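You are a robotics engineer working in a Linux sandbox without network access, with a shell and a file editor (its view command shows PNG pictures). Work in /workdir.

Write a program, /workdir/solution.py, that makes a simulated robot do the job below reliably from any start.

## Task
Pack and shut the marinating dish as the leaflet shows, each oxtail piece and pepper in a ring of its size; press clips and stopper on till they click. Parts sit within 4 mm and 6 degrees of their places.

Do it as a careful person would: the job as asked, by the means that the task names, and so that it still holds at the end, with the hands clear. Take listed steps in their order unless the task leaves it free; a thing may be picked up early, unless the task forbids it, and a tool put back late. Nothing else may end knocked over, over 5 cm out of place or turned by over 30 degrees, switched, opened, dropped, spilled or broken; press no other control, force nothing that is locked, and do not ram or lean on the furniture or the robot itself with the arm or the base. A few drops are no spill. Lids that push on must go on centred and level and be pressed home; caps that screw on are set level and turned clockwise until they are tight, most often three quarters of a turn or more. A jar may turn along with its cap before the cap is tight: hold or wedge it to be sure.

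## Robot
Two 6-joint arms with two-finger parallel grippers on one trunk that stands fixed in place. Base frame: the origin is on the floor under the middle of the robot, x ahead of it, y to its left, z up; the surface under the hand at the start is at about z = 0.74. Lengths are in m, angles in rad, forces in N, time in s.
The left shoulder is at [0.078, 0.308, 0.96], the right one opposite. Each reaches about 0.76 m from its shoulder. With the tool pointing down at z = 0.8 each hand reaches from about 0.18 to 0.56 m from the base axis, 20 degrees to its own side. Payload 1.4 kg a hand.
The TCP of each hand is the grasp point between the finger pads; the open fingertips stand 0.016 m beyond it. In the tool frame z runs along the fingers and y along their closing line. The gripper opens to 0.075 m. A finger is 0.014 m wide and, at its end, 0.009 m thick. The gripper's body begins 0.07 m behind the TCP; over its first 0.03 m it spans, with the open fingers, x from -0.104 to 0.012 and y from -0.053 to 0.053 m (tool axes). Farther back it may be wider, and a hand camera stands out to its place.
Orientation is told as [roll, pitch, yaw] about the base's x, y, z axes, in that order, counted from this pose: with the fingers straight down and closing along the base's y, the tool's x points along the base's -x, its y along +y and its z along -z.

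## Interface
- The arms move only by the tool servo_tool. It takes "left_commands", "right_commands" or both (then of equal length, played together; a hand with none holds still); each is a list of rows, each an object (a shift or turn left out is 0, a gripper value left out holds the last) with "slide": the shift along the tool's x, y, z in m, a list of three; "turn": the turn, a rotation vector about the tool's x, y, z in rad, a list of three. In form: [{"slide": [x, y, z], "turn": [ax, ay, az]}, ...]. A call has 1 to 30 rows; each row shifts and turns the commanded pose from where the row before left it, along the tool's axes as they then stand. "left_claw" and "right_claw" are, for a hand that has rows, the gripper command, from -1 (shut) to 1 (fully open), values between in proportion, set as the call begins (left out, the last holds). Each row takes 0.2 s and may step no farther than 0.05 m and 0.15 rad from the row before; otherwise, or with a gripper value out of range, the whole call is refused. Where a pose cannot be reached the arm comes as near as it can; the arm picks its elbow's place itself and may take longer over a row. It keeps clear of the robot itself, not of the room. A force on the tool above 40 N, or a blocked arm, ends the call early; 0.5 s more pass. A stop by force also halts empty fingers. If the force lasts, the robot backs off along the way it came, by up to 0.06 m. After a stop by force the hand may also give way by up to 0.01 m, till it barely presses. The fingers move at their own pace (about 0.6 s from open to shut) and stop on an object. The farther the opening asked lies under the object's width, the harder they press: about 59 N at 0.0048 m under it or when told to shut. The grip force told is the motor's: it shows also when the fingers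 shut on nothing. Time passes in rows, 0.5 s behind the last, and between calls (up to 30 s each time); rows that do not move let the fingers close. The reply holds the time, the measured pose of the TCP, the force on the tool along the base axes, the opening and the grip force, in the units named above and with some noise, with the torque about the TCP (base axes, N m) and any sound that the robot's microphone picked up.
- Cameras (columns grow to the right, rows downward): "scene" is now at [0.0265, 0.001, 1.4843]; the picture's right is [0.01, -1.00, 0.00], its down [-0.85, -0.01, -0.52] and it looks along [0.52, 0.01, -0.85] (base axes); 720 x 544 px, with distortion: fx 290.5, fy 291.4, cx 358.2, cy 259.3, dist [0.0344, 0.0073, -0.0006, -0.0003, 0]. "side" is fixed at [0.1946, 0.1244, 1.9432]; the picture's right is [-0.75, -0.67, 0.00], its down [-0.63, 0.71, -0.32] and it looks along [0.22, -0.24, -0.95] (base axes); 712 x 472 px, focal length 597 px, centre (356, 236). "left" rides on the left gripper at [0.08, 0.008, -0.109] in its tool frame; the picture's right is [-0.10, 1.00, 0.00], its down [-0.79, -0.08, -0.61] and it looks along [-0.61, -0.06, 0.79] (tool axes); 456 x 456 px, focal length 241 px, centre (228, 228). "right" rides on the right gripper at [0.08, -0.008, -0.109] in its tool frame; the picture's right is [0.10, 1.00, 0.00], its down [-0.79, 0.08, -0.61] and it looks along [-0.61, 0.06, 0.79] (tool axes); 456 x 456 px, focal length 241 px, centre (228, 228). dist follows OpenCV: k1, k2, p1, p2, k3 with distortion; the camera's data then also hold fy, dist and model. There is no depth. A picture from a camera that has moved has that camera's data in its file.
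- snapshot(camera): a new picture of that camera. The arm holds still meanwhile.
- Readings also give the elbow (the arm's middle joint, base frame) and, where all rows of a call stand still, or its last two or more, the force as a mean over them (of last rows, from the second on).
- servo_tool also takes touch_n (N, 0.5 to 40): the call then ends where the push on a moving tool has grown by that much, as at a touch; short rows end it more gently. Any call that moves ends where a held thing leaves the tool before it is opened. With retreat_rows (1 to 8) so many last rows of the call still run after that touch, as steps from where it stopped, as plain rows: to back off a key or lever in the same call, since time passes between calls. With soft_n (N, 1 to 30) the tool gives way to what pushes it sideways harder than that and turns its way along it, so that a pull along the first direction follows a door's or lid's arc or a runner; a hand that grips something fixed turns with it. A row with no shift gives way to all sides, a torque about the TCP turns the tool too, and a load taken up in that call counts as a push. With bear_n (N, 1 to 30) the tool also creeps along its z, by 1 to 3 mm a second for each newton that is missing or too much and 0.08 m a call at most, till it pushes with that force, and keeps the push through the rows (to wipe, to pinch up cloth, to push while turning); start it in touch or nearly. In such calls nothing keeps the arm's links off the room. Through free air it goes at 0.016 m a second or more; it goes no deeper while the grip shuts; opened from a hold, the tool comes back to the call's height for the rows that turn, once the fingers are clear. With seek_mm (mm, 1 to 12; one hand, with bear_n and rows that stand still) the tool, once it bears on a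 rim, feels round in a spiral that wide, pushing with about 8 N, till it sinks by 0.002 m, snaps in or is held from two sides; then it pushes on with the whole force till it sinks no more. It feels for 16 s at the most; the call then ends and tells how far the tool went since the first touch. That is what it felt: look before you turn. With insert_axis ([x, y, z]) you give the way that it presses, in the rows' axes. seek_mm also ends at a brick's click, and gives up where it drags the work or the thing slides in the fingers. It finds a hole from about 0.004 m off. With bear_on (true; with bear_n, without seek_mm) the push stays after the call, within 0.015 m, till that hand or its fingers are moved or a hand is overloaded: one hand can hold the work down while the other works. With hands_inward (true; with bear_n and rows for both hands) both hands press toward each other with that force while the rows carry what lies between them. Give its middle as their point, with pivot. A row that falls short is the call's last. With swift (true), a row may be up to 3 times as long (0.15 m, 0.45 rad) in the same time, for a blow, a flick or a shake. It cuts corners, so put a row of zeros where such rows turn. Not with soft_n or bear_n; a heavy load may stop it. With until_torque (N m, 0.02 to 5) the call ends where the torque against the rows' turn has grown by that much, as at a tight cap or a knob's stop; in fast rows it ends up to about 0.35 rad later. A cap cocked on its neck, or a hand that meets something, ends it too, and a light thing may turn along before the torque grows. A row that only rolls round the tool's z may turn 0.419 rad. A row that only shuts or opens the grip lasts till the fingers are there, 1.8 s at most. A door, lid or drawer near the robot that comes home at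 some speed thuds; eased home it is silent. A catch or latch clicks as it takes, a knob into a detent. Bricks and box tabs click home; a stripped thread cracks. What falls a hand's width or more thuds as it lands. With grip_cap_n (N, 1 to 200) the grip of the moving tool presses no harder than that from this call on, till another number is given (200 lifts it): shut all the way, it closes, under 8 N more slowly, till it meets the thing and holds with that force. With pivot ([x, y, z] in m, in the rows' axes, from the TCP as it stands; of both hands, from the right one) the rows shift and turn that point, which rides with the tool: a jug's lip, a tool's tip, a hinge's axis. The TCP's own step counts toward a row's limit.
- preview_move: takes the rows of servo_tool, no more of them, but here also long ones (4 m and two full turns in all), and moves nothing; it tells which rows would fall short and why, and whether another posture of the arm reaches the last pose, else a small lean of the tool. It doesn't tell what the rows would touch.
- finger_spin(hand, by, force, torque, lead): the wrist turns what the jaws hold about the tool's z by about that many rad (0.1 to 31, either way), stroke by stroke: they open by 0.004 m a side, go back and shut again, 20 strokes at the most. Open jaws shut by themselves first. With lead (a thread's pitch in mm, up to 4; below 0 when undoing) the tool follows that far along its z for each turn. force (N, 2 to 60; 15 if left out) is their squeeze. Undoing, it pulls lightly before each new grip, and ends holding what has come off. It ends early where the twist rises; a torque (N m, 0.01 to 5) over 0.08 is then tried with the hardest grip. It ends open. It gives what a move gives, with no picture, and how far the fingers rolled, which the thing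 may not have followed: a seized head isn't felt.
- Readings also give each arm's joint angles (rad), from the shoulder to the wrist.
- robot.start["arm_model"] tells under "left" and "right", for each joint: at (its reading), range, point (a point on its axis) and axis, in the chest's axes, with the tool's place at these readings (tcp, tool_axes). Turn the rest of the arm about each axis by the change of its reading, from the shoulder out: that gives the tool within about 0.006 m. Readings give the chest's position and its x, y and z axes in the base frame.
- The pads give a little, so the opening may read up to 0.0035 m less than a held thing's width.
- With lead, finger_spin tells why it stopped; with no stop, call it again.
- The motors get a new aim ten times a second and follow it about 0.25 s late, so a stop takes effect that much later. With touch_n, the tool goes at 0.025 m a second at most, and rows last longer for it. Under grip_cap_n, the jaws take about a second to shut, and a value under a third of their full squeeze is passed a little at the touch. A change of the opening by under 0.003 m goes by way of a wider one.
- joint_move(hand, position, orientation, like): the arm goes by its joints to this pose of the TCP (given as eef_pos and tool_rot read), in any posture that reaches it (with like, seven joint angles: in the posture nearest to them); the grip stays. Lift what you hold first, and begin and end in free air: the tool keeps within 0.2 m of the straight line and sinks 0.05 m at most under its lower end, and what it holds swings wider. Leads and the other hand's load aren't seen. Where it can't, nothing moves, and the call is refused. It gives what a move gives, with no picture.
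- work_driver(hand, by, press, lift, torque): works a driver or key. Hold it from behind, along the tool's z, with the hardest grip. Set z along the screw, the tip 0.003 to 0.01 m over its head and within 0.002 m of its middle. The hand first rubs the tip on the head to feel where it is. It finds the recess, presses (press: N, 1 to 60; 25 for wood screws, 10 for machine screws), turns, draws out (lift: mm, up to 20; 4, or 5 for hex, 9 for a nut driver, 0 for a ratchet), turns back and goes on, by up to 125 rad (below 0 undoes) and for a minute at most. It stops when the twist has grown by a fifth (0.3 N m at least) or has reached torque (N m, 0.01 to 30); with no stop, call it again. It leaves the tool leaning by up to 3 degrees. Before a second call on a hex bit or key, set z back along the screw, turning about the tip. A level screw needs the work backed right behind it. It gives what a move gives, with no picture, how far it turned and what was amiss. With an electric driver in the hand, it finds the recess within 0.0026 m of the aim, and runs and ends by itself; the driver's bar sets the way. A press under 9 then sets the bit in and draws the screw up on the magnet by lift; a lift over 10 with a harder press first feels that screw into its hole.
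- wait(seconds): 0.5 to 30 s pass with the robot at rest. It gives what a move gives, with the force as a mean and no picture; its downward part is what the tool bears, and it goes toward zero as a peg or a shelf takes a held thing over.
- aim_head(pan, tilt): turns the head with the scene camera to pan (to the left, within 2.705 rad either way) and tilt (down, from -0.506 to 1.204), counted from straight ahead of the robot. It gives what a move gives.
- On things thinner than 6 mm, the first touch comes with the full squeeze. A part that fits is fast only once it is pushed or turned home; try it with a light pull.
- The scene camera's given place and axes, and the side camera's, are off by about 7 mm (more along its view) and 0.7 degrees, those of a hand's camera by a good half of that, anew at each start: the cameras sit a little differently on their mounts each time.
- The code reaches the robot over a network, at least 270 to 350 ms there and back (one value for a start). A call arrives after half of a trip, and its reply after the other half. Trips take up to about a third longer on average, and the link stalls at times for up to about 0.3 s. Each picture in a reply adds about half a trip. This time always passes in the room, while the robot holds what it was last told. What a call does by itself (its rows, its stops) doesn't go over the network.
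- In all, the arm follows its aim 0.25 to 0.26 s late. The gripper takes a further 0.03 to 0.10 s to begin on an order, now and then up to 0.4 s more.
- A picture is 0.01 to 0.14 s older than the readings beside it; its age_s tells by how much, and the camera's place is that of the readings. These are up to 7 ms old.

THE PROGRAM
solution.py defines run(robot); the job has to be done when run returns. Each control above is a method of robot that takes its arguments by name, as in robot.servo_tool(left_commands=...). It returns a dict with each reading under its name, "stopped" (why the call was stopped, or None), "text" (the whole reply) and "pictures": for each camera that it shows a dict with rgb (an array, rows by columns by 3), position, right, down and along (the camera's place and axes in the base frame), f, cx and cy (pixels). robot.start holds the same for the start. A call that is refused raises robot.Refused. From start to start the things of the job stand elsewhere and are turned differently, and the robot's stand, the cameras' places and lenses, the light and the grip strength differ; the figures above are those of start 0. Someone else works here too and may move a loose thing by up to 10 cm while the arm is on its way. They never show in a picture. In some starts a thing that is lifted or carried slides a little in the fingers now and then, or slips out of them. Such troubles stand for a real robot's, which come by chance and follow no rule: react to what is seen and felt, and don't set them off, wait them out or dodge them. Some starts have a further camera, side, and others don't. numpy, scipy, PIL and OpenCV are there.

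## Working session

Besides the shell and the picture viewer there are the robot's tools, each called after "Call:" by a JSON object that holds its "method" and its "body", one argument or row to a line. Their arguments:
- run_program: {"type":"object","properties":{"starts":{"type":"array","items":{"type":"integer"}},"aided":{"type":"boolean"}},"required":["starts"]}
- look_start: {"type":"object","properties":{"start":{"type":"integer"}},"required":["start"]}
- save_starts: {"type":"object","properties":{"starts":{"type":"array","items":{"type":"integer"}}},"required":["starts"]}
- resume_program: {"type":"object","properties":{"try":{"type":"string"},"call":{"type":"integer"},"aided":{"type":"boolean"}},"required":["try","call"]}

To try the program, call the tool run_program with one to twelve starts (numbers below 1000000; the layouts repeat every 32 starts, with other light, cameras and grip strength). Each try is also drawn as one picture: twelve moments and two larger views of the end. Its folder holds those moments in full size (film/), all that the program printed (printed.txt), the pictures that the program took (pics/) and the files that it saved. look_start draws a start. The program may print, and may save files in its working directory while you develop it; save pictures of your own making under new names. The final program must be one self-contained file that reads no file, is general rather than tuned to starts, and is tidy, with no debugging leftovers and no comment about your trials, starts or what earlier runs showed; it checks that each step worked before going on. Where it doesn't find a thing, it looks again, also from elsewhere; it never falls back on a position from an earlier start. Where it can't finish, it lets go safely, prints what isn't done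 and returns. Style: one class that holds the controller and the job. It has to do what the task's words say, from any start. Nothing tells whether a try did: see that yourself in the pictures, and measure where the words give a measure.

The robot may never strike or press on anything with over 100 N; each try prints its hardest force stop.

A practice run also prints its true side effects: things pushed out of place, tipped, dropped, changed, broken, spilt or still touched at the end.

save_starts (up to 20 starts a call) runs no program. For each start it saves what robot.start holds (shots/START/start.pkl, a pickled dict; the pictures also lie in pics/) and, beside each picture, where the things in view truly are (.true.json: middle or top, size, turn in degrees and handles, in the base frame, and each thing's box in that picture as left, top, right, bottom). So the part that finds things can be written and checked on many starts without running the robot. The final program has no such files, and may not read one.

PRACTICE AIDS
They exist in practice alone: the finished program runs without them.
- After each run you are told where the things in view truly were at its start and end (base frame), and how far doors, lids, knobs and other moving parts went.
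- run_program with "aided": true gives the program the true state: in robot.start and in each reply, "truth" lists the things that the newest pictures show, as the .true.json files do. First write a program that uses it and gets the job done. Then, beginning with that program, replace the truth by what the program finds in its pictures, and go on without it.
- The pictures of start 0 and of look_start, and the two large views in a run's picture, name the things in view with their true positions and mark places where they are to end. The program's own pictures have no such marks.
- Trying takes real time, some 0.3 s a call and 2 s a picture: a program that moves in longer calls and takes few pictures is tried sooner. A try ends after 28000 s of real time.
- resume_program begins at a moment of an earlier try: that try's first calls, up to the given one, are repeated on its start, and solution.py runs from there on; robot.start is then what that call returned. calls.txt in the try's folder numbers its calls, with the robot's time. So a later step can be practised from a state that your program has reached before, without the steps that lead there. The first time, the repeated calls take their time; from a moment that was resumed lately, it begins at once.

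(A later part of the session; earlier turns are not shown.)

```bash
cd /workdir/dev; cat src/b*
```

```text
# ---------------------------------------------------------------- the parts (sizes in mm, origin under the middle)

def box(x, y, half_x, half_y, low, high):
    return np.array([(x + a * half_x, y + b * half_y, z) for a in (1, -1) for b in (1, -1) for z in (low, high)]) * MM


def lathe(*profile, x=0.0, y=0.0, stretch=1.0):
    """The corners of a round solid from (radius, height) pairs; stretch makes it longer along y."""
    t = np.arange(28) * 2 * math.pi / 28
    return np.vstack([np.c_[x + r * np.cos(t), y + stretch * r * np.sin(t), np.full(28, z)] for r, z in profile]) * MM


def crown(radii, heights, top, inset, corners=range(12)):
    """The corners of a flat, uneven solid from the radius and height of its rim at every 30 degrees."""
    t, r, z = np.array([np.arange(12) * 30 * DEG, radii, heights])[:, list(corners)]
    return np.vstack([np.c_[r * np.cos(t), r * np.sin(t), z],
                      np.c_[(r - inset) * np.cos(t), (r - inset) * np.sin(t), np.full(len(t), top)]]) * MM


def fourfold(x, y):
    return [(a * x, b * y) for a in (1, -1) for b in (1, -1)]


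@dataclass(eq=False)
class Grip:
    turns: tuple            # ways in which the hand may face, in 24ths of a turn from the part's x
    width: float
    height: float
    cost: float = 0.0
    spare: float = 8        # how much wider the jaws must be as they come down
    skew: float = 0.0       # a turn and a roll of the hand that the part follows as the jaws shut
    roll: float = 0.0
    beyond: float = 0.0     # how far past the part's middle the fingers are
    plain: "Grip" = None    # for a makeshift, the grip that it ends in

    def tool(self, facing, tilt, shut=False):
        """The tool's pose in the frame of the part."""
        askew = np.eye(4) if shut else turn(2, self.skew) @ turn(0, self.roll)
        return turn(2, facing) @ shift(self.beyond * MM, 0, self.height * MM) @ askew @ turn(1, -tilt) @ DOWN @ shift(z=-PINCH)


def with_makeshifts(grips, skews=(), rolls=(), offsets=()):
    """These grips, and askew ones that serve to bring a part out of a tight or far place."""
    return grips + tuple(
        replace(grip, cost=grip.cost + (abs(skew) + 1.3 * abs(roll) + 2 * beyond) / 4, skew=skew * DEG, roll=roll * DEG,
                spare=8 + 0.45 * abs(skew) + 0.15 * abs(roll), beyond=beyond, plain=grip)
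        for grip in grips for skew in (0, *skews) for roll in (0, *rolls) for beyond in (0, *offsets)
        if (skew or roll or beyond) and not (roll and beyond))


@dataclass(eq=False)
class Kind:
    name: str
    layers: list            # (colour, least step of that colour at an edge, convex solids that show it)
    bulk: list              # (x, y, half x, half y, low, high, corner radius) of the room it takes
    patch: tuple = None     # (colour, its height, its length, its width) as seen from above
    grips: tuple = ()
    turns: tuple = (0, 12)  # turns that leave it as well placed, in 24ths
    swing: float = 6 * DEG  # how far its heading may be off in the head's picture
    force: float = 200.0
    holes: np.ndarray = None


ANY = tuple(range(24))
ALONG = (23, 0, 1, 11, 12, 13)
FLOOR, RIM, PLATE, LID_UNDER, LID_TOP, KNOB_TOP = 6, 60, 7, 8, 12, 34
PEPPER_RINGS, SMALL_RINGS, LARGE_RINGS = [(36, 0), (-36, 0)], [(0, 44), (0, -44)], fourfold(76, 38)
TABS = fourfold(139.5, 38)

DISH = Kind(
    "dish",
    [("glass", 0.06, [np.vstack([lathe((7, 0), (7, RIM), x=x, y=y) for x, y in fourfold(118, 75)])]
      + [box(x, y, 15, 13.5, 54, RIM) for x, y in fourfold(138, 38)])],
    [(a * 124, 0, 3, 82, 0, RIM, 0) for a in (1, -1)] + [(0, a * 81, 125, 3, 0, RIM, 0) for a in (1, -1)]
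    + [(x, y, 14, 14, 0, RIM, 0) for x, y in TABS])
RACK = Kind(
    "rack",
    [("teal", 0.12, [box(0, 0, 117.5, 74.5, PLATE - 3, PLATE), box(0, 0, 12, 5, PLATE, 42)]
      + [lathe((radius, PLATE), (radius, PLATE + 8), x=x, y=y)
         for radius, rings in ((28, SMALL_RINGS), (34.5, LARGE_RINGS)) for x, y in rings])],
    [(0, 0, 117.5, 74.5, 0, PLATE + 8, 0), (0, 0, 12, 5, 0, 42, 0)], ("teal", PLATE, 237, 152),
    with_makeshifts((Grip((0, 12), 10, 31), Grip((6, 18), 24, 31, 0.3)), (-30, -15, 15, 30)),
    holes=np.array([(x + r * math.cos(k * 60 * DEG), y + r * math.sin(k * 60 * DEG), PLATE - 0.2)
                    for x, y in SMALL_RINGS + LARGE_RINGS for k, r in enumerate([13] * 6 + [0])]
                   + [(x, y, PLATE - 0.2) for x, y in PEPPER_RINGS]) * MM)
RING_WALLS = ("shade", 0.12, [lathe((radius, PLATE), (radius - 0.6, PLATE + 6.5), x=x, y=y) for radius, rings
                              in ((17.3, PEPPER_RINGS), (27.4, SMALL_RINGS), (33.7, LARGE_RINGS)) for x, y in rings])
LID = Kind(
    "lid",
    [("teal", 0.10, [lathe((20, LID_TOP), (20, KNOB_TOP))]
      + [box(x + a * 11, y, 1.5, 11.5, LID_TOP, LID_TOP + 3) for x, y in TABS for a in (1, -1)]),
     ("teal", 0.04, [box(a * 117.5, 0, 2, 68, 1, LID_UNDER) for a in (1, -1)]
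      + [box(0, a * 74.5, 111, 2, 1, LID_UNDER) for a in (1, -1)]),
     ("glass", 0.03, [box(0, 0, 125, 82, LID_UNDER, LID_TOP)]
      + [box(x, y, 15, 14, LID_UNDER, LID_TOP) for x, y in fourfold(138, 38)])],
    [(0, 0, 125, 82, 0, LID_TOP, 0), (0, 0, 20, 20, 0, KNOB_TOP, 20)] + [(x, y, 14, 14, 0, 15, 0) for x, y in TABS],
    ("teal", 23, 52, 40), (Grip(ANY, 40, 24),))
TRAY = Kind(
    "tray", [("glass", 0.08, [np.vstack([lathe((4, 0), (15, 12), (15, 14), x=x, y=y) for x, y in fourfold(104, 61)])])],
    [(a * 115, 0, 4, 76, 0, 17, 0) for a in (1, -1)] + [(0, a * 72, 119, 4, 0, 17, 0) for a in (1, -1)],
    ("white", 10, 238, 152))
PEPPER = Kind(
    "pepper", [("orange", 0.15, [lathe((9, 0), (13.5, 9), (15, 20), (12, 26), (6, 28))])],
    [(0, 0, 15.5, 15.5, 0, 32, 15.5)], ("orange", 16, 33, 28), (Grip(ANY, 31, 19),), ANY, 0.0, 20)
SMALL = Kind(
    "small oxtail",
    [("curry", 0.1, [crown((16.5, 18.1, 19.5, 15.5, 15.2, 16.7, 21.4, 19.6, 22.6, 17.4, 17.2, 18.8),
                           (29, 29.5, 33.5, 31.5, 28, 29.5, 29.5, 35, 31.5, 28.5, 32.5, 34.5), 35.4, 4.7)])],
    [(0, 0, 21.5, 19.5, 0, 35, 18)], ("curry", 32, 38, 34),
    (Grip(ANY, 43, 25),), ANY, 15 * DEG, 25)
LARGE = Kind(
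    "large oxtail",
    [("curry", 0.1, [crown((24.1, 25.2, 20.8, 22.2, 24.2, 24.8, 27.1, 26.4, 15.9, 16.8, 23.1, 24.6),
                           (32, 28.5, 29.5, 30, 32.5, 31, 31.5, 32, 33, 34, 32.5, 33.5), 33.3, 1.9, half)
                     for half in (range(9), (8, 9, 10, 11, 0, 2))])],
    [(0, 0, 28, 23.5, 0, 35, 23)], ("curry", 32, 52, 41),
    (Grip(ALONG, 48, 25), Grip(ANY, 55, 25, 0.7)), ANY, 15 * DEG, 25)
CLIP = Kind(
    "clip", [("blue", 0.2, [box(0, 0, 18.5, 8, 16, 23)] + [box(a * 17, 0, 1.5, 8, 0, 23) for a in (1, -1)])],
    [(0, 0, 18.5, 8, 0, 23, 0)], ("blue", 16, 41, 21),
    with_makeshifts((Grip((6, 18), 37, 17), Grip((0, 12), 16, 17, 0.5)), (-28, -14, 14, 28), (-12, 12), (7,)),
    swing=24 * DEG)
STOPPER = Kind(
    "stopper", [("red", 0.15, [lathe((11, 12.5), (11, 25)), lathe((5.5, 0), (5.5, 12.5))])],
    [(0, 0, 11, 11, 0, 25, 11)], ("red", 18, 26, 21), (Grip(ANY, 22, 21),), ANY, 0.0)
FLAT = (DISH, RACK, LID, TRAY)
OXTAIL = (SMALL, LARGE)
FOOD = (PEPPER,) + OXTAIL

# The leaflet's steps in order: the part, the part that takes it, its seats on that, and how deep it sinks into them.
STEPS = [(RACK, DISH, [shift(z=FLOOR * MM)], (RIM - FLOOR) * MM)]
STEPS += [(kind, RACK, [shift(x * MM, y * MM, PLATE * MM) for x, y in rings], (RIM - FLOOR - PLATE) * MM)
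          for kind, rings in zip(FOOD, (PEPPER_RINGS, SMALL_RINGS, LARGE_RINGS))]
STEPS += [(LID, DISH, [shift(z=(RIM - LID_UNDER) * MM)], LID_UNDER * MM),
          (CLIP, LID, [upright(x * MM, y * MM, -4 * MM, 90 * DEG) for x, y in TABS], 16 * MM),
          (STOPPER, LID, [shift(z=21.5 * MM)], 12.5 * MM)]
COUNT = {DISH: 1, TRAY: 1, **{kind: len(seats) for kind, _, seats, _ in STEPS}}


# ---------------------------------------------------------------- pictures

CELL = 0.002
CHART = np.dstack(np.meshgrid(np.arange(0.1, 1.0, CELL), np.arange(-0.9, 0.9, CELL), 0.0))


class View:
    """A picture without distortion, the pose of its camera, and the pixels that the hand hides."""

    def __init__(self, picture, camera):
        self.camera, self.focal = camera, picture["f"]
        self.rgb = picture["rgb"]
        self.centre = np.array([picture["cx"], picture["cy"]]) - 0.5
        if "dist" in picture:
            lens = np.array([[self.focal, 0, self.centre[0]], [0, picture["fy"], self.centre[1]], [0, 0, 1]])
            ideal = lens.copy()
            ideal[1, 1] = self.focal
            self.rgb = cv2.undistort(self.rgb, lens, np.asarray(picture["dist"]), None, ideal)
        self.smooth = cv2.GaussianBlur(self.rgb.astype(np.float32), (0, 0), 0.6) + 6
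        self.hues = np.moveaxis(3 * self.smooth / self.smooth.sum(-1, keepdims=True), -1, 0)
        self.hidden = np.ones(self.rgb.shape[:2], np.uint8)
        self.hidden[3:-3, 3:-3] = 0
        self.maps = {}

    def local(self, points):
        return (points - self.camera[:3, 3]) @ self.camera[:3, :3]

    def pixels(self, points):
        local = self.local(points)
        return local[..., :2] / np.maximum(local[..., 2:], 0.005) * self.focal + self.centre

    def on_level(self, pixels, height):
        pixels = np.asarray(pixels, float)
        rays = np.dstack([(np.atleast_2d(pixels)[None] - self.centre) / self.focal, [[1.0] * len(np.atleast_2d(pixels))]])
        rays = rays[0] @ self.camera[:3, :3].T
        points = self.camera[:3, 3] + rays * (height - self.camera[2, 3]) / np.minimum(rays[:, 2:], -0.02)
        return points.reshape(pixels.shape[:-1] + (3,))

    def hide(self, points):
        """Mark the pixels that the hull of these points covers."""
        hull = cv2.convexHull(np.clip(self.pixels(points), -4000, 4000).astype(np.int32))
        cv2.fillConvexPoly(self.hidden, hull, 1)
        cv2.polylines(self.hidden, [hull], True, 1, 3)

    def shows(self, pixels):
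        col, row = (np.clip(np.rint(pixels[..., k]), 0, self.hidden.shape[1 - k] - 1).astype(int) for k in (0, 1))
        return self.hidden[row, col] == 0

    def colour(self, name):
        """How much of that colour each pixel has, whatever its brightness."""
        if name not in self.maps:
            r, g, b = self.hues
            self.maps[name] = {"teal": (g + b) / 2 - r, "glass": np.minimum(b - r, 0.1), "blue": np.maximum(b - g, 0),
                               "red": r - 2 * g + b, "orange": np.maximum(r - 1.5 * g, 0), "curry": g - b,
                               "shade": -np.log(self.smooth[..., 1])}[name]
        return self.maps[name]

    def chart(self, name, height):
        """From above, the cells of CHART at that height which have that colour and no other."""
        r, g, b = self.hues
        wood = np.median(self.smooth[(r - b > 0.45) & (g > b)], 0)
        grey = np.minimum(0.55 - np.abs(r - b) / (3 * (wood[0] - wood[2]) / wood.sum()), 0.25 - np.abs(r - g))
        tests = {"teal": (g - r - 0.3, b - r - 0.25, 0.2 + g - b), "blue": (b - g - 0.24,),
                 "red": (r - 2 * g + b - 0.65, 0.22 + b - g), "orange": (r - 1.5 * g - 0.28, g - b - 0.22),
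                 "curry": (g - b - 0.46, r - g - 0.2, 0.45 + 1.5 * g - r), "grey": (grey,),
                 "white": (grey, self.smooth[..., 2] / wood[2] - 1.5), "wood": (-grey, 0.62 + b - g, g - b - 0.1, 0.75 + g - r, r - g)}
        pixels = self.pixels(CHART + (0, 0, height))
        return ((sample(np.minimum.reduce(tests[name]), pixels) > 0) & self.shows(pixels)).astype(np.uint8)

    def holes(self):
        """The middles of the small spots that are not teal and have teal all round."""
        if "holes" not in self.maps:
            teal = self.smooth[..., 1:].mean(-1) - self.smooth[..., 0]
            around = cv2.morphologyEx(teal, cv2.MORPH_CLOSE, cv2.getStructuringElement(cv2.MORPH_ELLIPSE, (19, 19)))
            depth = (around - teal) / np.maximum(around, 15) * (around > 15)
            _, labels, stats, _ = cv2.connectedComponentsWithStats((depth > 0.38).astype(np.uint8))
            spots = []
            for label, (x, y, w, h, area) in enumerate(stats):
                if label and 4 <= area <= 260 and max(w, h) <= 20 and area >= 0.5 * w * h and min(x, y) > 0:
                    window = np.s_[y - 1:y + h + 1, x - 1:x + w + 1]
                    near = cv2.dilate((labels[window] == label).astype(np.uint8), np.ones((3, 3)))
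                    m = cv2.moments(np.clip((depth[window] - 0.15) / 0.45, 0, 1) * near)
                    if depth[window].max() > 0.6:
                        spots.append((x - 1 + m["m10"] / m["m00"], y - 1 + m["m01"] / m["m00"]))
            self.maps["holes"] = np.array(spots).reshape(-1, 2)
        return self.maps["holes"]


def sample(image, pixels):
    flat = pixels.reshape(-1, pixels.shape[-2], 2).astype(np.float32)
    return cv2.remap(image, flat, None, cv2.INTER_LINEAR, borderMode=cv2.BORDER_REPLICATE).reshape(pixels.shape[:-1])


def patches(kind, view, foot):
    """Where patches lie that could be this part, standing at that height: (how unlike, size, pose), best first."""
    colour, height, length, width = kind.patch
    cells = view.chart(colour, foot + height * MM)
    disc = cv2.getStructuringElement(cv2.MORPH_ELLIPSE, (9, 9) if colour in ("teal", "white") else (3, 3))
    cells = cv2.morphologyEx(cells, cv2.MORPH_CLOSE, np.ones((3, 3)))
    cv2.drawContours(cells, cv2.findContours(cells, cv2.RETR_EXTERNAL, cv2.CHAIN_APPROX_SIMPLE)[0], -1, 1, cv2.FILLED)
    found = []
    for contour in cv2.findContours(cv2.morphologyEx(cells, cv2.MORPH_OPEN, disc), cv2.RETR_EXTERNAL, cv2.CHAIN_APPROX_SIMPLE)[0]:
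        m = cv2.moments(cv2.convexHull(contour))
        if m["m00"] > 4:
            spread, axes = np.linalg.eigh(np.array([[m["mu20"], m["mu11"]], [m["mu11"], m["mu02"]]]) / m["m00"])
            sides = np.sqrt(spread[::-1]) * (3.5 if length > 100 else 4) * CELL + CELL
            unlike = np.linalg.norm(np.log(sides / (length * MM, width * MM)))
            x, y = CHART[0, 0, :2] + np.array([m["m10"], m["m01"]]) / m["m00"] * CELL
            found.append((unlike, math.sqrt(sides.prod()), upright(x, y, foot, math.atan2(axes[1, 1], axes[0, 1]))))
    return sorted(found, key=lambda entry: entry[0])


def leaflet_feet(view):
    """The middles of the lower edges of the leaflets: long edges with the table before them and paper behind."""
    grey = view.chart("grey", TABLE).astype(np.float32)

    def band(near, far):
        return cv2.blur(np.roll(grey, -round((near + far) / 2 / CELL), 1), (round((far - near) / CELL), round(0.42 / CELL)))

    score = np.minimum(band(0.002, 0.014) - band(-0.014, -0.002), 1.4 * band(0.18, 0.24)) * (CHART[..., 0] > 0.45)
    feet = []
    while score.max() > 0.55:
        foot = CHART[np.unravel_index(score.argmax(), score.shape)] + (0, 0, TABLE)
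        score[np.abs(CHART[..., 1] - foot[1]) < 0.4] = 0
        feet.append(foot)
    return feet


def outline(solids, pose, view, spacing=2.5):
    """Points on the outline of these solids: in the part's frame, as pixels, and the way out of the outline."""
    found, hulls = [], []
    for solid in solids:
        depth = view.local(apply(pose, solid))[:, 2]
        if depth.min() < 0.01:
            continue
        corners = view.pixels(apply(pose, solid))
        a = cv2.convexHull(corners.astype(np.float32), returnPoints=False)[:, 0]
        b = np.roll(a, -1)
        along = corners[b] - corners[a]
        length = np.linalg.norm(along, axis=1) + 1e-9
        normal = np.c_[along[:, 1], -along[:, 0]] / length[:, None]
        ends = np.r_[0, np.cumsum(length)]
        at = np.arange(spacing / 2, ends[-1], max(spacing, ends[-1] / 600))
        edge = np.searchsorted(ends, at) - 1
        t = ((at - ends[edge]) / length[edge])[:, None]
        w = t * depth[a[edge], None] / (t * depth[a[edge], None] + (1 - t) * depth[b[edge], None])
        found.append(np.c_[solid[a[edge]] * (1 - w) + solid[b[edge]] * w, corners[a[edge]] + along[edge] * t,
                           normal[edge], np.full(len(at), len(hulls))])
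        hulls.append((normal, (corners[a] * normal).sum(1)))
    found = np.vstack(found + [np.zeros((0, 8))])
    for index, (normal, offset) in enumerate(hulls):
        outside = ((found[:, 3:5] + 1.5 * found[:, 5:7]) @ normal.T - offset).max(1) > 0
        found = found[outside | (found[:, 7] == index)]
    return found[:, :3], found[:, 3:5], found[:, 5:7]


def edges(image, pixels, normals, reach):
    """Along each normal, where the colour falls off most steeply, and by how much."""
    t = np.arange(-reach - 1, reach + 1.01, 0.5)
    profile = sample(image, pixels[:, None] + normals[:, None] * t[:, None])
    fall, t, rows = profile[:, :-4] - profile[:, 4:], t[2:-2], np.arange(len(pixels))
    peak = (fall[:, 1:-1] >= fall[:, :-2]) & (fall[:, 1:-1] > fall[:, 2:])
    best = 1 + (peak * fall[:, 1:-1] * np.exp(-0.5 * (t[1:-1] / reach) ** 2)).argmax(1)
    before, top, after = fall[rows, best - 1], fall[rows, best], fall[rows, best + 1]
    fine = np.clip(0.5 * (before - after) / np.minimum(before - 2 * top + after, -1e-6), -1, 1)
    return t[best] + 0.5 * fine, top * peak[rows, best - 1]


def search(kind, view, guess, span, yaws, pitch):
    """The shift (up to span, in steps of pitch) and turn of the guess whose outline the picture bears out best."""
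    ticks = np.arange(-round(span / pitch), round(span / pitch) + 1) * pitch
    shifts = np.array([(x, y, 0.0) for x in ticks for y in ticks])
    blur = max(1.0, 0.5 * pitch * view.focal / np.linalg.norm(guess[:3, 3] - view.camera[:3, 3]))
    total, seen = np.zeros((2, len(yaws), len(shifts)))
    for colour, least, solids in kind.layers:
        image = cv2.GaussianBlur(view.colour(colour), (0, 0), 0.7 * blur)
        for k, yaw in enumerate(yaws):
            pose = guess @ turn(2, yaw)
            points, pixels, normals = outline(solids, pose, view)
            close = (np.abs(pixels - view.centre) < 1.5 * view.centre).all(1)
            every = close.sum() // 110 + 1
            points, normals = apply(pose, points[close][::every]), normals[close][::every] * 1.3 * blur
            for first in range(0, len(shifts) if len(points) > 1 else 0, 4000):
                part = np.s_[first:first + 4000]
                pixels = view.pixels(points + shifts[part, None])
                length = np.minimum(np.linalg.norm(np.gradient(pixels, axis=1), axis=-1), 4 * every) * view.shows(pixels)
                fall = sample(image, pixels - normals) - sample(image, pixels + normals)
                total[k, part] += (np.tanh(fall / (2.5 * least)) * length).sum(1)
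                seen[k, part] += length.sum(1)
    if kind.holes is not None and len(view.holes()):
        spots = np.ones(view.hidden.shape, np.uint8)
        spots[tuple(np.rint(view.holes()).astype(int).T[::-1])] = 0
        spots = np.exp(-0.5 * (cv2.distanceTransform(spots, cv2.DIST_L2, 3) / blur) ** 2)
        for k, yaw in enumerate(yaws):
            total[k] += 10 * sample(spots, view.pixels(apply(guess @ turn(2, yaw), kind.holes) + shifts[:, None])).sum(1)
    score = total / (0.6 * seen + 0.4 * seen.max() + 1)
    k, best = np.unravel_index(score.argmax(), score.shape)
    return shift(*shifts[best]) @ guess @ turn(2, yaws[k])


@dataclass
class Sight:
    pose: np.ndarray
    weight: np.ndarray      # what the picture alone tells of the pose: the inverse of its covariance
    support: float          # the share of the outline in view that has an edge on it
    seen: float             # the share of the outline that is in view
    holes: int
    contrast: float         # how well the colour falls off across the outline, from -1 to 1


def fit(kind, view, guess, spread, reaches=(8, 5, 3, 2), start=None):
    """Fit the pose to the picture; spread is how far the guess may be off, along and about its axes."""
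    prior = np.zeros((7, 7))
    prior[:6, :6] = np.diag(np.asarray(spread) ** -2.0) if np.ndim(spread) == 1 else np.linalg.inv(spread)
    prior[6, 6] = 0.5 ** -2                 # the seventh unknown: how many pixels blur adds to every outline
    pose, fat = guess if start is None else start, 0.0
    for reach in reaches:
        marks, in_view, in_all, contrast = [np.zeros((0, 8))], 0, 1, 0.0
        for colour, least, solids in kind.layers:
            points, pixels, normals = outline(solids, pose, view)
            shown = view.shows(pixels) & view.shows(pixels + 2 * normals) & view.shows(pixels - 2 * normals)
            in_view, in_all = in_view + shown.sum(), in_all + len(shown)
            if shown.any():
                points, pixels, normals = points[shown], pixels[shown], normals[shown]
                offset, fall = edges(view.colour(colour), pixels, normals, reach)
                inside, outside = sample(view.colour(colour), np.array([pixels - 1.5 * normals, pixels + 1.5 * normals]))
                contrast += np.tanh((inside - outside) / (2.5 * least)).sum()
                pixels = pixels + normals * offset[:, None]
                marks.append(np.c_[points, pixels, normals, np.ones(len(points))][(fall > least) & view.shows(pixels)])
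        if kind.holes is not None and reach <= 5 and len(view.holes()):
            gaps = np.linalg.norm(view.holes()[:, None] - view.pixels(apply(pose, kind.holes)), axis=2)
            close = gaps.min(1) < min(reach, 3.5)
            for axis in np.eye(2) * 4:
                marks.append(np.c_[kind.holes[gaps.argmin(1)], view.holes(), np.tile([*axis, 0], (len(gaps), 1))][close])
        points, pixels, normals, is_edge = np.split(np.vstack(marks), [3, 5, 7], axis=1)
        for _ in range(4):
            local = view.local(apply(pose, points))
            miss = ((view.pixels(apply(pose, points)) - pixels) * normals).sum(1) + fat * is_edge[:, 0]
            pull = np.c_[normals, -(normals * local[:, :2]).sum(1) / local[:, 2]] * view.focal / local[:, 2:]
            pull = pull @ view.camera[:3, :3].T @ pose[:3, :3]
            slope = np.c_[pull, np.cross(points, pull), is_edge]
            trust = 0.5 / (1 + (miss / np.linalg.norm(normals, axis=1) / (0.35 * reach)) ** 2)
            weight = slope.T @ (slope * trust[:, None])
            change = -np.linalg.solve(weight + prior, slope.T @ (trust * miss) + prior @ np.r_[between(guess, pose), fat])
            pose, fat = pose @ step(change), fat + change[6]
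    weight = weight[:6, :6] - np.outer(weight[:6, 6], weight[6, :6]) / (weight[6, 6] + prior[6, 6])
    good = np.abs(miss) < 0.75 * reach * np.linalg.norm(normals, axis=1)
    on_edge = is_edge[:, 0] > 0
    return Sight(pose, weight, (good & on_edge).sum() / max(in_view, 12), in_view / in_all, (good & ~on_edge).sum() // 2,
                 contrast / max(in_view, 12))


def fingertips(pictures):
    """The pixels of the two open fingertips, from pictures with different backgrounds."""
    stack = np.stack([cv2.GaussianBlur(rgb[150:270].astype(np.float32), (0, 0), 0.7) for rgb in pictures])
    vivid = cv2.resize(np.median(2 * stack.max(-1) - stack.min(-1), 0), None, fx=4, fy=4, interpolation=cv2.INTER_CUBIC)
    tips = []
    for left in (100, 234):
        half = vivid[:, 4 * left:4 * (left + 122)]
        dark, bright = np.percentile(half[320:], 15), np.median(half[80:240])
        labels = cv2.connectedComponents((half < 0.55 * dark + 0.45 * bright).astype(np.uint8))[1]
        rows, cols = np.nonzero(labels == 1 + np.bincount(labels[400:].ravel(), minlength=2)[1:].argmax())
        if not len(rows):
            return None
        tips.append((left + (cols[rows < rows.min() + 14].mean() - 1.5) / 4, 150 + (rows.min() - 2) / 4))
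    return np.array(tips)
```

```bash
cd /workdir/dev; cat src/c*
```

```text
# ---------------------------------------------------------------- the controller and the job

@dataclass(eq=False)
class Thing:
    kind: Kind
    pose: np.ndarray
    size: float = 0.0               # of its patch, as long as a hand's camera has not told its kind
    seat: "Site" = None             # where it is in the dish, once it is there
    tries: int = 0                  # how often it was put there

    def blocks(self):
        return [Block(self.pose @ shift(x * MM, y * MM, (low + high) / 2 * MM),
                      np.array([half_x, half_y, (high - low) / 2]) * MM, corner * MM)
                for x, y, half_x, half_y, low, high, corner in self.kind.bulk]

    def hull(self):
        """Points round its bulk, in its own frame."""
        solids = [box(*bulk[:6]) if bulk[6] == 0 else lathe((bulk[2], bulk[4]), (bulk[2], bulk[5]), stretch=bulk[3] / bulk[2])[::2]
                  for bulk in self.kind.bulk]
        if self.kind in (RACK, LID):
            solids += [np.linspace(solids[0][a], solids[0][b], 9) for a, b in ((0, 2), (2, 6), (6, 4), (4, 0))]
        return np.vstack(solids)


@dataclass(eq=False)
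class Site:
    """A place to put a thing: on a host that it moves with, or on the table."""
    host: Thing
    offset: np.ndarray
    depth: float = 0.0              # how far the thing sinks in, from where it could first touch
    final: bool = False

    def pose(self):
        return self.host.pose @ self.offset if self.host else self.offset


@dataclass
class Carry:
    cost: float
    thing: Thing = None
    site: Site = None
    hand: str = None
    grip: Grip = None
    facing: float = 0.0             # the hand's turn on the thing
    tilt: float = 0.0               # its lean, fingers forward
    spin: float = 0.0               # the thing's turn on the site
    slide: np.ndarray = None        # where the dish is first dragged to, by this thing

    def grasp(self, shut=False):
        return self.grip.tool(self.facing, self.tilt, shut)


@dataclass
class Arm:
    aim: np.ndarray                 # the commanded pose
    mount: np.ndarray               # the camera in the tool's frame, as given
    swing: float                    # the last reading of the first joint
    slack: float = 0.0              # where in its play that joint lies, from -1 to 1
    errors: np.ndarray = field(default_factory=lambda: USUAL_ERRORS.copy())
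    calibrated: bool = False
    parked: bool = False
    holds: Thing = None
    in_hand: np.ndarray = None      # the held thing in the tool's frame
    held_gap: float = 0.0
    came_from: np.ndarray = None


# An arm's errors: six joint offsets, a step of its base, a step of its camera, and the play of its first joint.
USUAL_ERRORS = np.r_[0, 0, 0, 0.02, np.zeros(14), 0.002]
ERROR_SPREAD = np.r_[0.012, 0.015, 0.015, 0.05, 0.04, 0.05, [0.012] * 3, 0.012, 0.015, 0.001, [0.006] * 3, [0.007] * 3, 0.001]
OPEN_TIPS = np.array([[6.8, -39, 13.5], [6.8, 39, 13.5]]) * MM
YAWS = np.arange(24) * 15 * DEG
TILTS = np.array([-30, -22, -15, -8, 0, 8, 16, 23, 30, 36, 42, 48, 54]) * DEG
SPINS = turn(2, YAWS)
EASY = 6.0          # a carry that costs more is weighed against two easier ones
PATIENCE = 14       # moves without progress before the job is given up
SLIDES = [(r * math.cos(a), r * math.sin(a), yaw * DEG) for r in (0.025, 0.042) for a in YAWS[::2] for yaw in (0, -10, 10)]
HOVER = 0.045
STICTION = 0.0015   # by how much the first joint trails its command


class Setback(Exception):
    """A move did not go as planned; the step starts over with a fresh look. Things named after the message are lost."""


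def camera_of(picture):
    pose = shift(*picture["position"])
    u, _, v = np.linalg.svd(np.c_[picture["right"], picture["down"], picture["along"]])
    pose[:3, :3] = u @ v
    return pose


def adjoint(pose):
    """Turns a small step in the axes of pose into the same step in the axes that pose is given in."""
    axes, (x, y, z) = pose[:3, :3], pose[:3, 3]
    return np.block([[axes, np.array([[0, -z, y], [z, 0, -x], [-y, x, 0]]) @ axes], [np.zeros((3, 3)), axes]])


class DishPacker:
    def __init__(self, robot):
        self.robot = robot
        self.state = dict(robot.start)
        self.arms = {}
        for hand in SIDE:
            read = self.reading(hand)
            mount = np.linalg.solve(read, camera_of(robot.start["pictures"][hand]))
            self.arms[hand] = Arm(read, mount, inverse(hand, read)[0])
        self.things = []
        self.leaflets = []
        self.flanks = []
        self.heard = ""
        self.shunned = []               # (hand, pose) where a move went wrong
        self.food_checked = False
        self.slid = np.eye(4)           # the dish's pose, counted from where it stood

    # ------------------------------------------------------------ where the hands truly are

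    def call(self, name, **arguments):
        reply = getattr(self.robot, name)(**arguments)
        self.state.update(reply)
        self.heard += str(reply.get("heard", ""))
        for hand, arm in self.arms.items():
            swing = inverse(hand, self.reading(hand))[0]
            if abs(swing - arm.swing) > 0.0003:
                arm.slack, arm.swing = np.clip(arm.slack - (swing - arm.swing) / USUAL_ERRORS[18], -1, 1), swing
        return reply

    def reading(self, hand):
        roll, pitch, yaw = self.state[hand + "_tool_rot"]
        return upright(*self.state[hand + "_eef_pos"], yaw) @ turn(1, pitch) @ turn(0, roll) @ DOWN

    def gap(self, hand):
        return self.state[hand + "_finger_gap"]

    @staticmethod
    def base(hand, errors):
        return shift(*SHOULDER[hand]) @ step(errors[6:12]) @ shift(*-SHOULDER[hand])

    def true_tool(self, hand, q, slack, errors):
        return self.base(hand, errors) @ forward(hand, q + errors[:6] + np.eye(6)[0] * slack * errors[18])

    def tool(self, hand):
        arm = self.arms[hand]
        return self.true_tool(hand, inverse(hand, self.reading(hand)), arm.slack, arm.errors)

    def joints(self, hand, poses):
        """The joint readings at which the tool truly has these poses."""
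        arm = self.arms[hand]
        q = inverse(hand, np.linalg.inv(self.base(hand, arm.errors)) @ poses)
        return q - arm.errors[:6] - np.eye(6)[0] * arm.slack * arm.errors[18]

    def strain(self, hand, poses, spare=1.0):
        """A cost that grows toward the joints' limits and is infinite where the poses are out of reach."""
        q = self.joints(hand, poses)
        room = np.minimum(q - LOWEST, HIGHEST - q).min(-1) - 0.07 * spare
        bend = q[..., 2] + min(self.arms[hand].errors[2], 0) - CRANK - 0.05 - 0.2 * spare
        return np.where((room < 0) | (bend < 0), np.inf, np.exp(-np.abs(room) / 0.1) + np.exp(-np.abs(bend) / 0.2))

    def room(self, hand, poses, gap, without=(), load=None, enough=0.05):
        """How far the gripper at these poses, with the points of its load, keeps from everything else."""
        own = GRIPPER + GRIPPER_OPENS * gap
        points = spread_over(poses, own if load is None else np.vstack([own, load]))
        blocks = self.leaflets + self.flanks + [b for thing in self.things if thing not in without for b in thing.blocks()]
        least = clearance(points, blocks, enough)
        near = poses[:, 0, 3] < 0.36
        if near.any():
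            x, y, z = np.moveaxis(spread_over(forward(hand, self.joints(hand, poses[near]).T), own), -1, 0)
            post = np.hypot(x - SHOULDER[hand][0], y - SHOULDER[hand][1]) - 0.072
            trunk = np.minimum(post, np.maximum.reduce([x - 0.16, z - 0.855, np.abs(y) - 0.44])).min(1)
            least[near] = np.minimum(least[near], np.maximum(2 * trunk, trunk))
        return least

    # ------------------------------------------------------------ moving

    def drive(self, hand, aims, rest=1, gap=None, **options):
        """Command these poses, one a row, then rest; False if the move was cut short."""
        arm = self.arms[hand]
        twists = [between(a, b) for a, b in zip([arm.aim] + aims, aims)]
        rows = [{"slide": t[:3].tolist(), "turn": t[3:].tolist()} for t in twists] + [{}] * rest
        if gap is not None:
            options[hand + "_claw"] = float(np.clip(2 * gap / WIDEST - 1, -1, 1))
        for first in range(0, len(rows), 30):
            reply = self.call("servo_tool", **{hand + "_commands": rows[first:first + 30]}, **options)
            if reply["stopped"] or "out of reach" in reply["text"] or "would meet" in reply["text"]:
                arm.aim = self.reading(hand)
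                return False
        arm.aim = aims[-1] if aims else arm.aim
        return True

    def glide(self, hand, poses, pace=0.035, keep_lag=True, **options):
        """Lead the tool through these poses, starting and ending gently; pace is the longest row."""
        arm = self.arms[hand]
        now = inverse(hand, self.reading(hand))
        path = np.vstack([now, self.joints(hand, np.array(poses))])
        lag = inverse(hand, arm.aim) - now
        swing = path[-1, 0] - now[0]
        if abs(swing) > 0.0008:
            lag[0] = math.copysign(max(STICTION, lag[0] * np.sign(swing)), swing)
        marks = [forward(hand, q) for q in path]
        hops = np.array([between(a, b) for a, b in zip(marks, marks[1:])])
        rows = np.maximum(np.linalg.norm(hops[:, :3], axis=1) / pace, np.linalg.norm(hops[:, 3:], axis=1) / 0.125)
        rows = np.r_[0, np.cumsum(rows + 1e-6)]
        count = math.ceil(rows[-1] + 1.5 * min(rows[-1], 1.5))
        speed = np.minimum(np.minimum(np.arange(count), np.arange(count)[::-1]) * 0.35 + 0.3, 1)
        share = np.cumsum(speed) / speed.sum()
        aims = [np.array([np.interp(s * rows[-1], rows, column) for column in path.T]) + lag * (1 if keep_lag else 1 - s)
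                for s in share]
        arm.parked = False
        return self.drive(hand, [forward(hand, q) for q in aims], **options)

    def straight(self, hand, goal, pace=0.02, **options):
        start = self.tool(hand)
        twist = between(start, goal)
        count = int(np.linalg.norm(twist[:3]) / 0.01) + 1
        return self.glide(hand, [start @ step(twist * (k + 1) / count) for k in range(count)], pace, **options)

    def lower(self, hand, goal, heights, **options):
        """Sink slowly to these heights over the goal; each stage takes out the miss of the one before."""
        for height in heights:
            if not self.straight(hand, shift(z=height) @ goal, 0.007, **options):
                raise Setback("the " + hand + " hand met something on its way down")
        return (shift(z=-heights[-1]) @ self.tool(hand) - goal)[:3, 3]

    def travel(self, hand, goal, gap=None):
        """Go to the goal through free air, in an arc about the shoulder that keeps a load level."""
        arm = self.arms[hand]

        def polar(pose):
            x, y, _ = pose[:3, 3] - SHOULDER[hand]
            yaw, pitch, roll = Rotation.from_matrix((pose @ DOWN)[:3, :3]).as_euler("ZYX")
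            return np.array([math.atan2(y, x), math.hypot(x, y), pose[2, 3], wrap(yaw - math.atan2(y, x)), pitch, roll])

        def poses_through(keys):
            keys = np.vstack([np.linspace(a, b, 2 + int(np.abs((b - a) * (25, 70, 70, 9, 9, 9)).max()))[1:]
                              for a, b in zip(keys, keys[1:])])
            poses = turn(2, keys[:, 0] + keys[:, 3]) @ turn(1, keys[:, 4]) @ turn(0, keys[:, 5]) @ DOWN
            poses[:, :2, 3] = SHOULDER[hand][:2] + keys[:, 1:2] * np.c_[np.cos(keys[:, 0]), np.sin(keys[:, 0])]
            poses[:, 2, 3] = keys[:, 2]
            return poses

        def raised(key, height, radius):
            top = np.r_[key[0], np.clip(key[1], 0.3, radius), max(key[2], height), key[3:]]
            return [key, key + (top - key) * (0, 0.15, 0.6, 0, 0, 0), top]

        first, last = polar(self.tool(hand)), polar(goal)
        load = apply(arm.in_hand, arm.holds.hull()) if arm.holds else None
        width = max(self.gap(hand), gap or 0)
        routes = [[first, last]] + [raised(first, height, radius) + raised(last, height, radius)[::-1]
                                    for radius in (0.7, 0.5, 0.44, 0.38, 0.32) for height in (0.86, 0.89, 0.93)]
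        ends = self.room(hand, np.array([self.tool(hand), goal]), width, [arm.holds], load)
        best, most = None, -np.inf
        for keys in routes:
            poses = poses_through(keys)
            if np.isfinite(self.strain(hand, poses[1:-1], 0.0)).all():
                away = [np.linalg.norm(poses[:, :3, 3] - end[:3, 3], axis=1) for end in (self.tool(hand), goal)]
                wanted = np.minimum(np.minimum(ends[0] + 0.15 * away[0], ends[1] + 0.15 * away[1]) - 0.003, 0.024)
                spare = (self.room(hand, poses, width, [arm.holds], load) - wanted).min()
                if spare > most:
                    best, most = poses, spare
                if spare > 0:
                    break
        if best is None or most < -0.012:
            raise Setback("no free way for the " + hand + " hand")
        if not self.glide(hand, best, 0.03 if arm.holds else 0.042, keep_lag=False, gap=gap):
            raise Setback("the " + hand + " hand was stopped on its way")

    def park(self, hand):
        if not self.arms[hand].parked:
            self.travel(hand, upright(*SHOULDER[hand], -SIDE[hand] * 95 * DEG) @ shift(0.3) @ DOWN)
            self.arms[hand].parked = True

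    # ------------------------------------------------------------ looking with a hand

    def look(self, hand):
        arm = self.arms[hand]
        picture = self.robot.snapshot(camera=hand)["pictures"][hand]
        view = View(picture, None)
        view.joints, view.slack = inverse(hand, camera_of(picture) @ np.linalg.inv(arm.mount)), arm.slack
        view.tool = self.true_tool(hand, view.joints, view.slack, arm.errors)
        view.camera = view.tool @ arm.mount @ step(arm.errors[12:18])
        for side in (1, -1):
            finger = apply(view.tool, (FINGER + (0, self.gap(hand) / 2, 0)) * (1, side, 1))
            view.hide(finger[:8])
            view.hide(finger[4:])
        view.hidden[285:] = 1
        return view

    def viewpoints(self, hand, points, margin=0.03):
        """Tool poses from which the camera sees these points, and a cost for each."""
        arm = self.arms[hand]
        middle = points.mean(0)
        mount = arm.mount @ step(arm.errors[12:18])
        x, y, _ = middle - SHOULDER[hand]
        yaw, tilt, roll, distance = (a.ravel() for a in np.meshgrid(
            np.arange(-105, 106, 15) * DEG, np.arange(-25, 36, 12) * DEG, np.array([-18, 0, 18]) * DEG,
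            [0.17, 0.21, 0.25, 0.30, 0.36]))
        poses = turn(2, math.atan2(y, x) + yaw) @ turn(1, -tilt) @ turn(0, roll) @ DOWN
        ray = mount[:3, :3] @ (0, -0.44, 0.9)
        poses[:, :3, 3] = middle - (poses[:, :3, :3] @ (mount[:3, 3] + ray * distance[:, None])[..., None])[..., 0]
        cameras = poses @ mount
        local = (points - cameras[:, None, :3, 3]) @ cameras[:, :3, :3]
        right, down = local[..., 0] / local[..., 2], local[..., 1] / local[..., 2]
        in_view = ((np.abs(right) < 0.88) & (down > -0.88) & (down < -0.17) & (local[..., 2] > 0)).mean(1)
        slant = np.arccos(np.clip((cameras[:, 2, 3] - middle[2]) / distance, -1, 1))
        cost = 4 * (1 - in_view) + (slant / (40 * DEG)) ** 2 + distance / 0.12 + self.strain(hand, poses)
        keep = np.argsort(cost)[:min(500, np.isfinite(cost).sum())]
        if len(keep):
            load = apply(arm.in_hand, arm.holds.hull()) if arm.holds else None
            keep = keep[self.room(hand, poses[keep], WIDEST, [arm.holds], load) > margin]
        if not len(keep):
            raise Setback("no place to look from")
        return poses[keep], cost[keep]

    def go_and_look(self, hand, points, unlike=(), margin=0.03):
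        """Take a picture of these points, from a posture unlike those of the given views."""
        poses, cost = self.viewpoints(hand, points, margin)
        q = self.joints(hand, poses)
        cost = cost + 0.3 * np.abs(q - inverse(hand, self.reading(hand))).max(1)
        for view in unlike:
            cost = cost + 4 * np.exp(-np.linalg.norm((q - view.joints) * (2, 1, 1, 1.5, 2, 1), axis=1) ** 2 / 1.2)
        self.travel(hand, poses[cost.argmin()], None if self.arms[hand].holds else WIDEST)
        return self.look(hand)

    # ------------------------------------------------------------ learning an arm's errors

    def learn(self, hand, landmark, sights, tips):
        """Solve for the arm's errors from its sights of the landmark and of the fingertips."""
        arm = self.arms[hand]

        def misses(x):
            mount = arm.mount @ step(x[12:18])
            out = [(x[:19] - USUAL_ERRORS) / ERROR_SPREAD, x[19:] / (0.002, 0.002, 0.0005, 0.001, 0.001, 0.01)]
            for q, slack, seen, whiten in sights:
                out.append(whiten @ between(self.true_tool(hand, q, slack, x) @ mount @ seen, landmark @ step(x[19:])))
            if tips is not None:
                local = apply(np.linalg.inv(mount), OPEN_TIPS)
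                out.append((local[:, :2] / local[:, 2:] - tips).ravel() / 0.003)
            return np.concatenate(out)

        x = least_squares(misses, np.r_[arm.errors, np.zeros(6)], x_scale=0.01, loss="soft_l1", f_scale=2.5,
                          ftol=1e-4, max_nfev=12).x
        arm.errors = x[:19]
        return landmark @ step(x[19:])

    def rack_from_head(self):
        view, rack = self.survey(), self.one(RACK)
        guess = search(RACK, view, rack.pose, 0.03, np.arange(-6, 7, 2) * DEG, 0.002)
        return fit(RACK, view, guess, [0.01, 0.01, 1e-4, 1e-4, 1e-4, 0.1], (3, 2, 2)).pose

    def calibrate(self, hand):
        """Look at the rack in several postures and at the fingertips, to learn where hand and camera truly are."""
        arm, before, rack = self.arms[hand], self.rack_from_head(), self.one(RACK)
        landmark, looks = rack.pose if rack.seat else before, self.guise(rack, alone=True)
        arm.errors, pose = USUAL_ERRORS.copy(), landmark
        views, sights, tips = [], [], None
        while len(sights) < 6:
            if len(views) - len(sights) >= 4:
                raise Setback("the " + hand + " camera cannot make out the rack")
            view = self.go_and_look(hand, apply(pose, box(0, 0, 105, 65, PLATE, PLATE)), views, 0.03 if len(sights) > 1 else 0.045)
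            views.append(view)
            guess = search(self.guise(rack), view, pose, 0.05, np.arange(-12, 13, 3) * DEG, 0.005)
            spread = [0.02, 0.02, 0.02, 0.07, 0.07, 0.1]
            guess = fit(self.guise(rack), view, guess, spread, (12, 10, 8, 5, 3)).pose
            sight = fit(looks, view, guess, spread, (5, 3, 2, 2))
            if sight.holes < 8 or sight.support < 0.45:
                continue
            seen = np.linalg.solve(view.camera, sight.pose)
            wobble = adjoint(np.linalg.inv(seen)) * np.repeat([0.4 * MM, 0.12 * DEG], 3)
            spread = np.linalg.inv(sight.weight + np.eye(6)) + wobble @ wobble.T
            sights.append((view.joints, view.slack, seen, np.linalg.cholesky(np.linalg.inv(spread)).T))
            if len(sights) >= 5 and (pixels := fingertips([v.rgb for v in views])) is not None:
                tips = (pixels - view.centre) / view.focal
            pose = self.learn(hand, landmark, sights, tips)
        moved = between(before, self.rack_from_head())
        if np.linalg.norm(moved[:2]) > 0.004 or abs(moved[5]) > 2 * DEG:
            arm.errors = USUAL_ERRORS.copy()
            raise Setback("the rack was moved while the " + hand + " hand looked at it")
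        arm.calibrated = True
```

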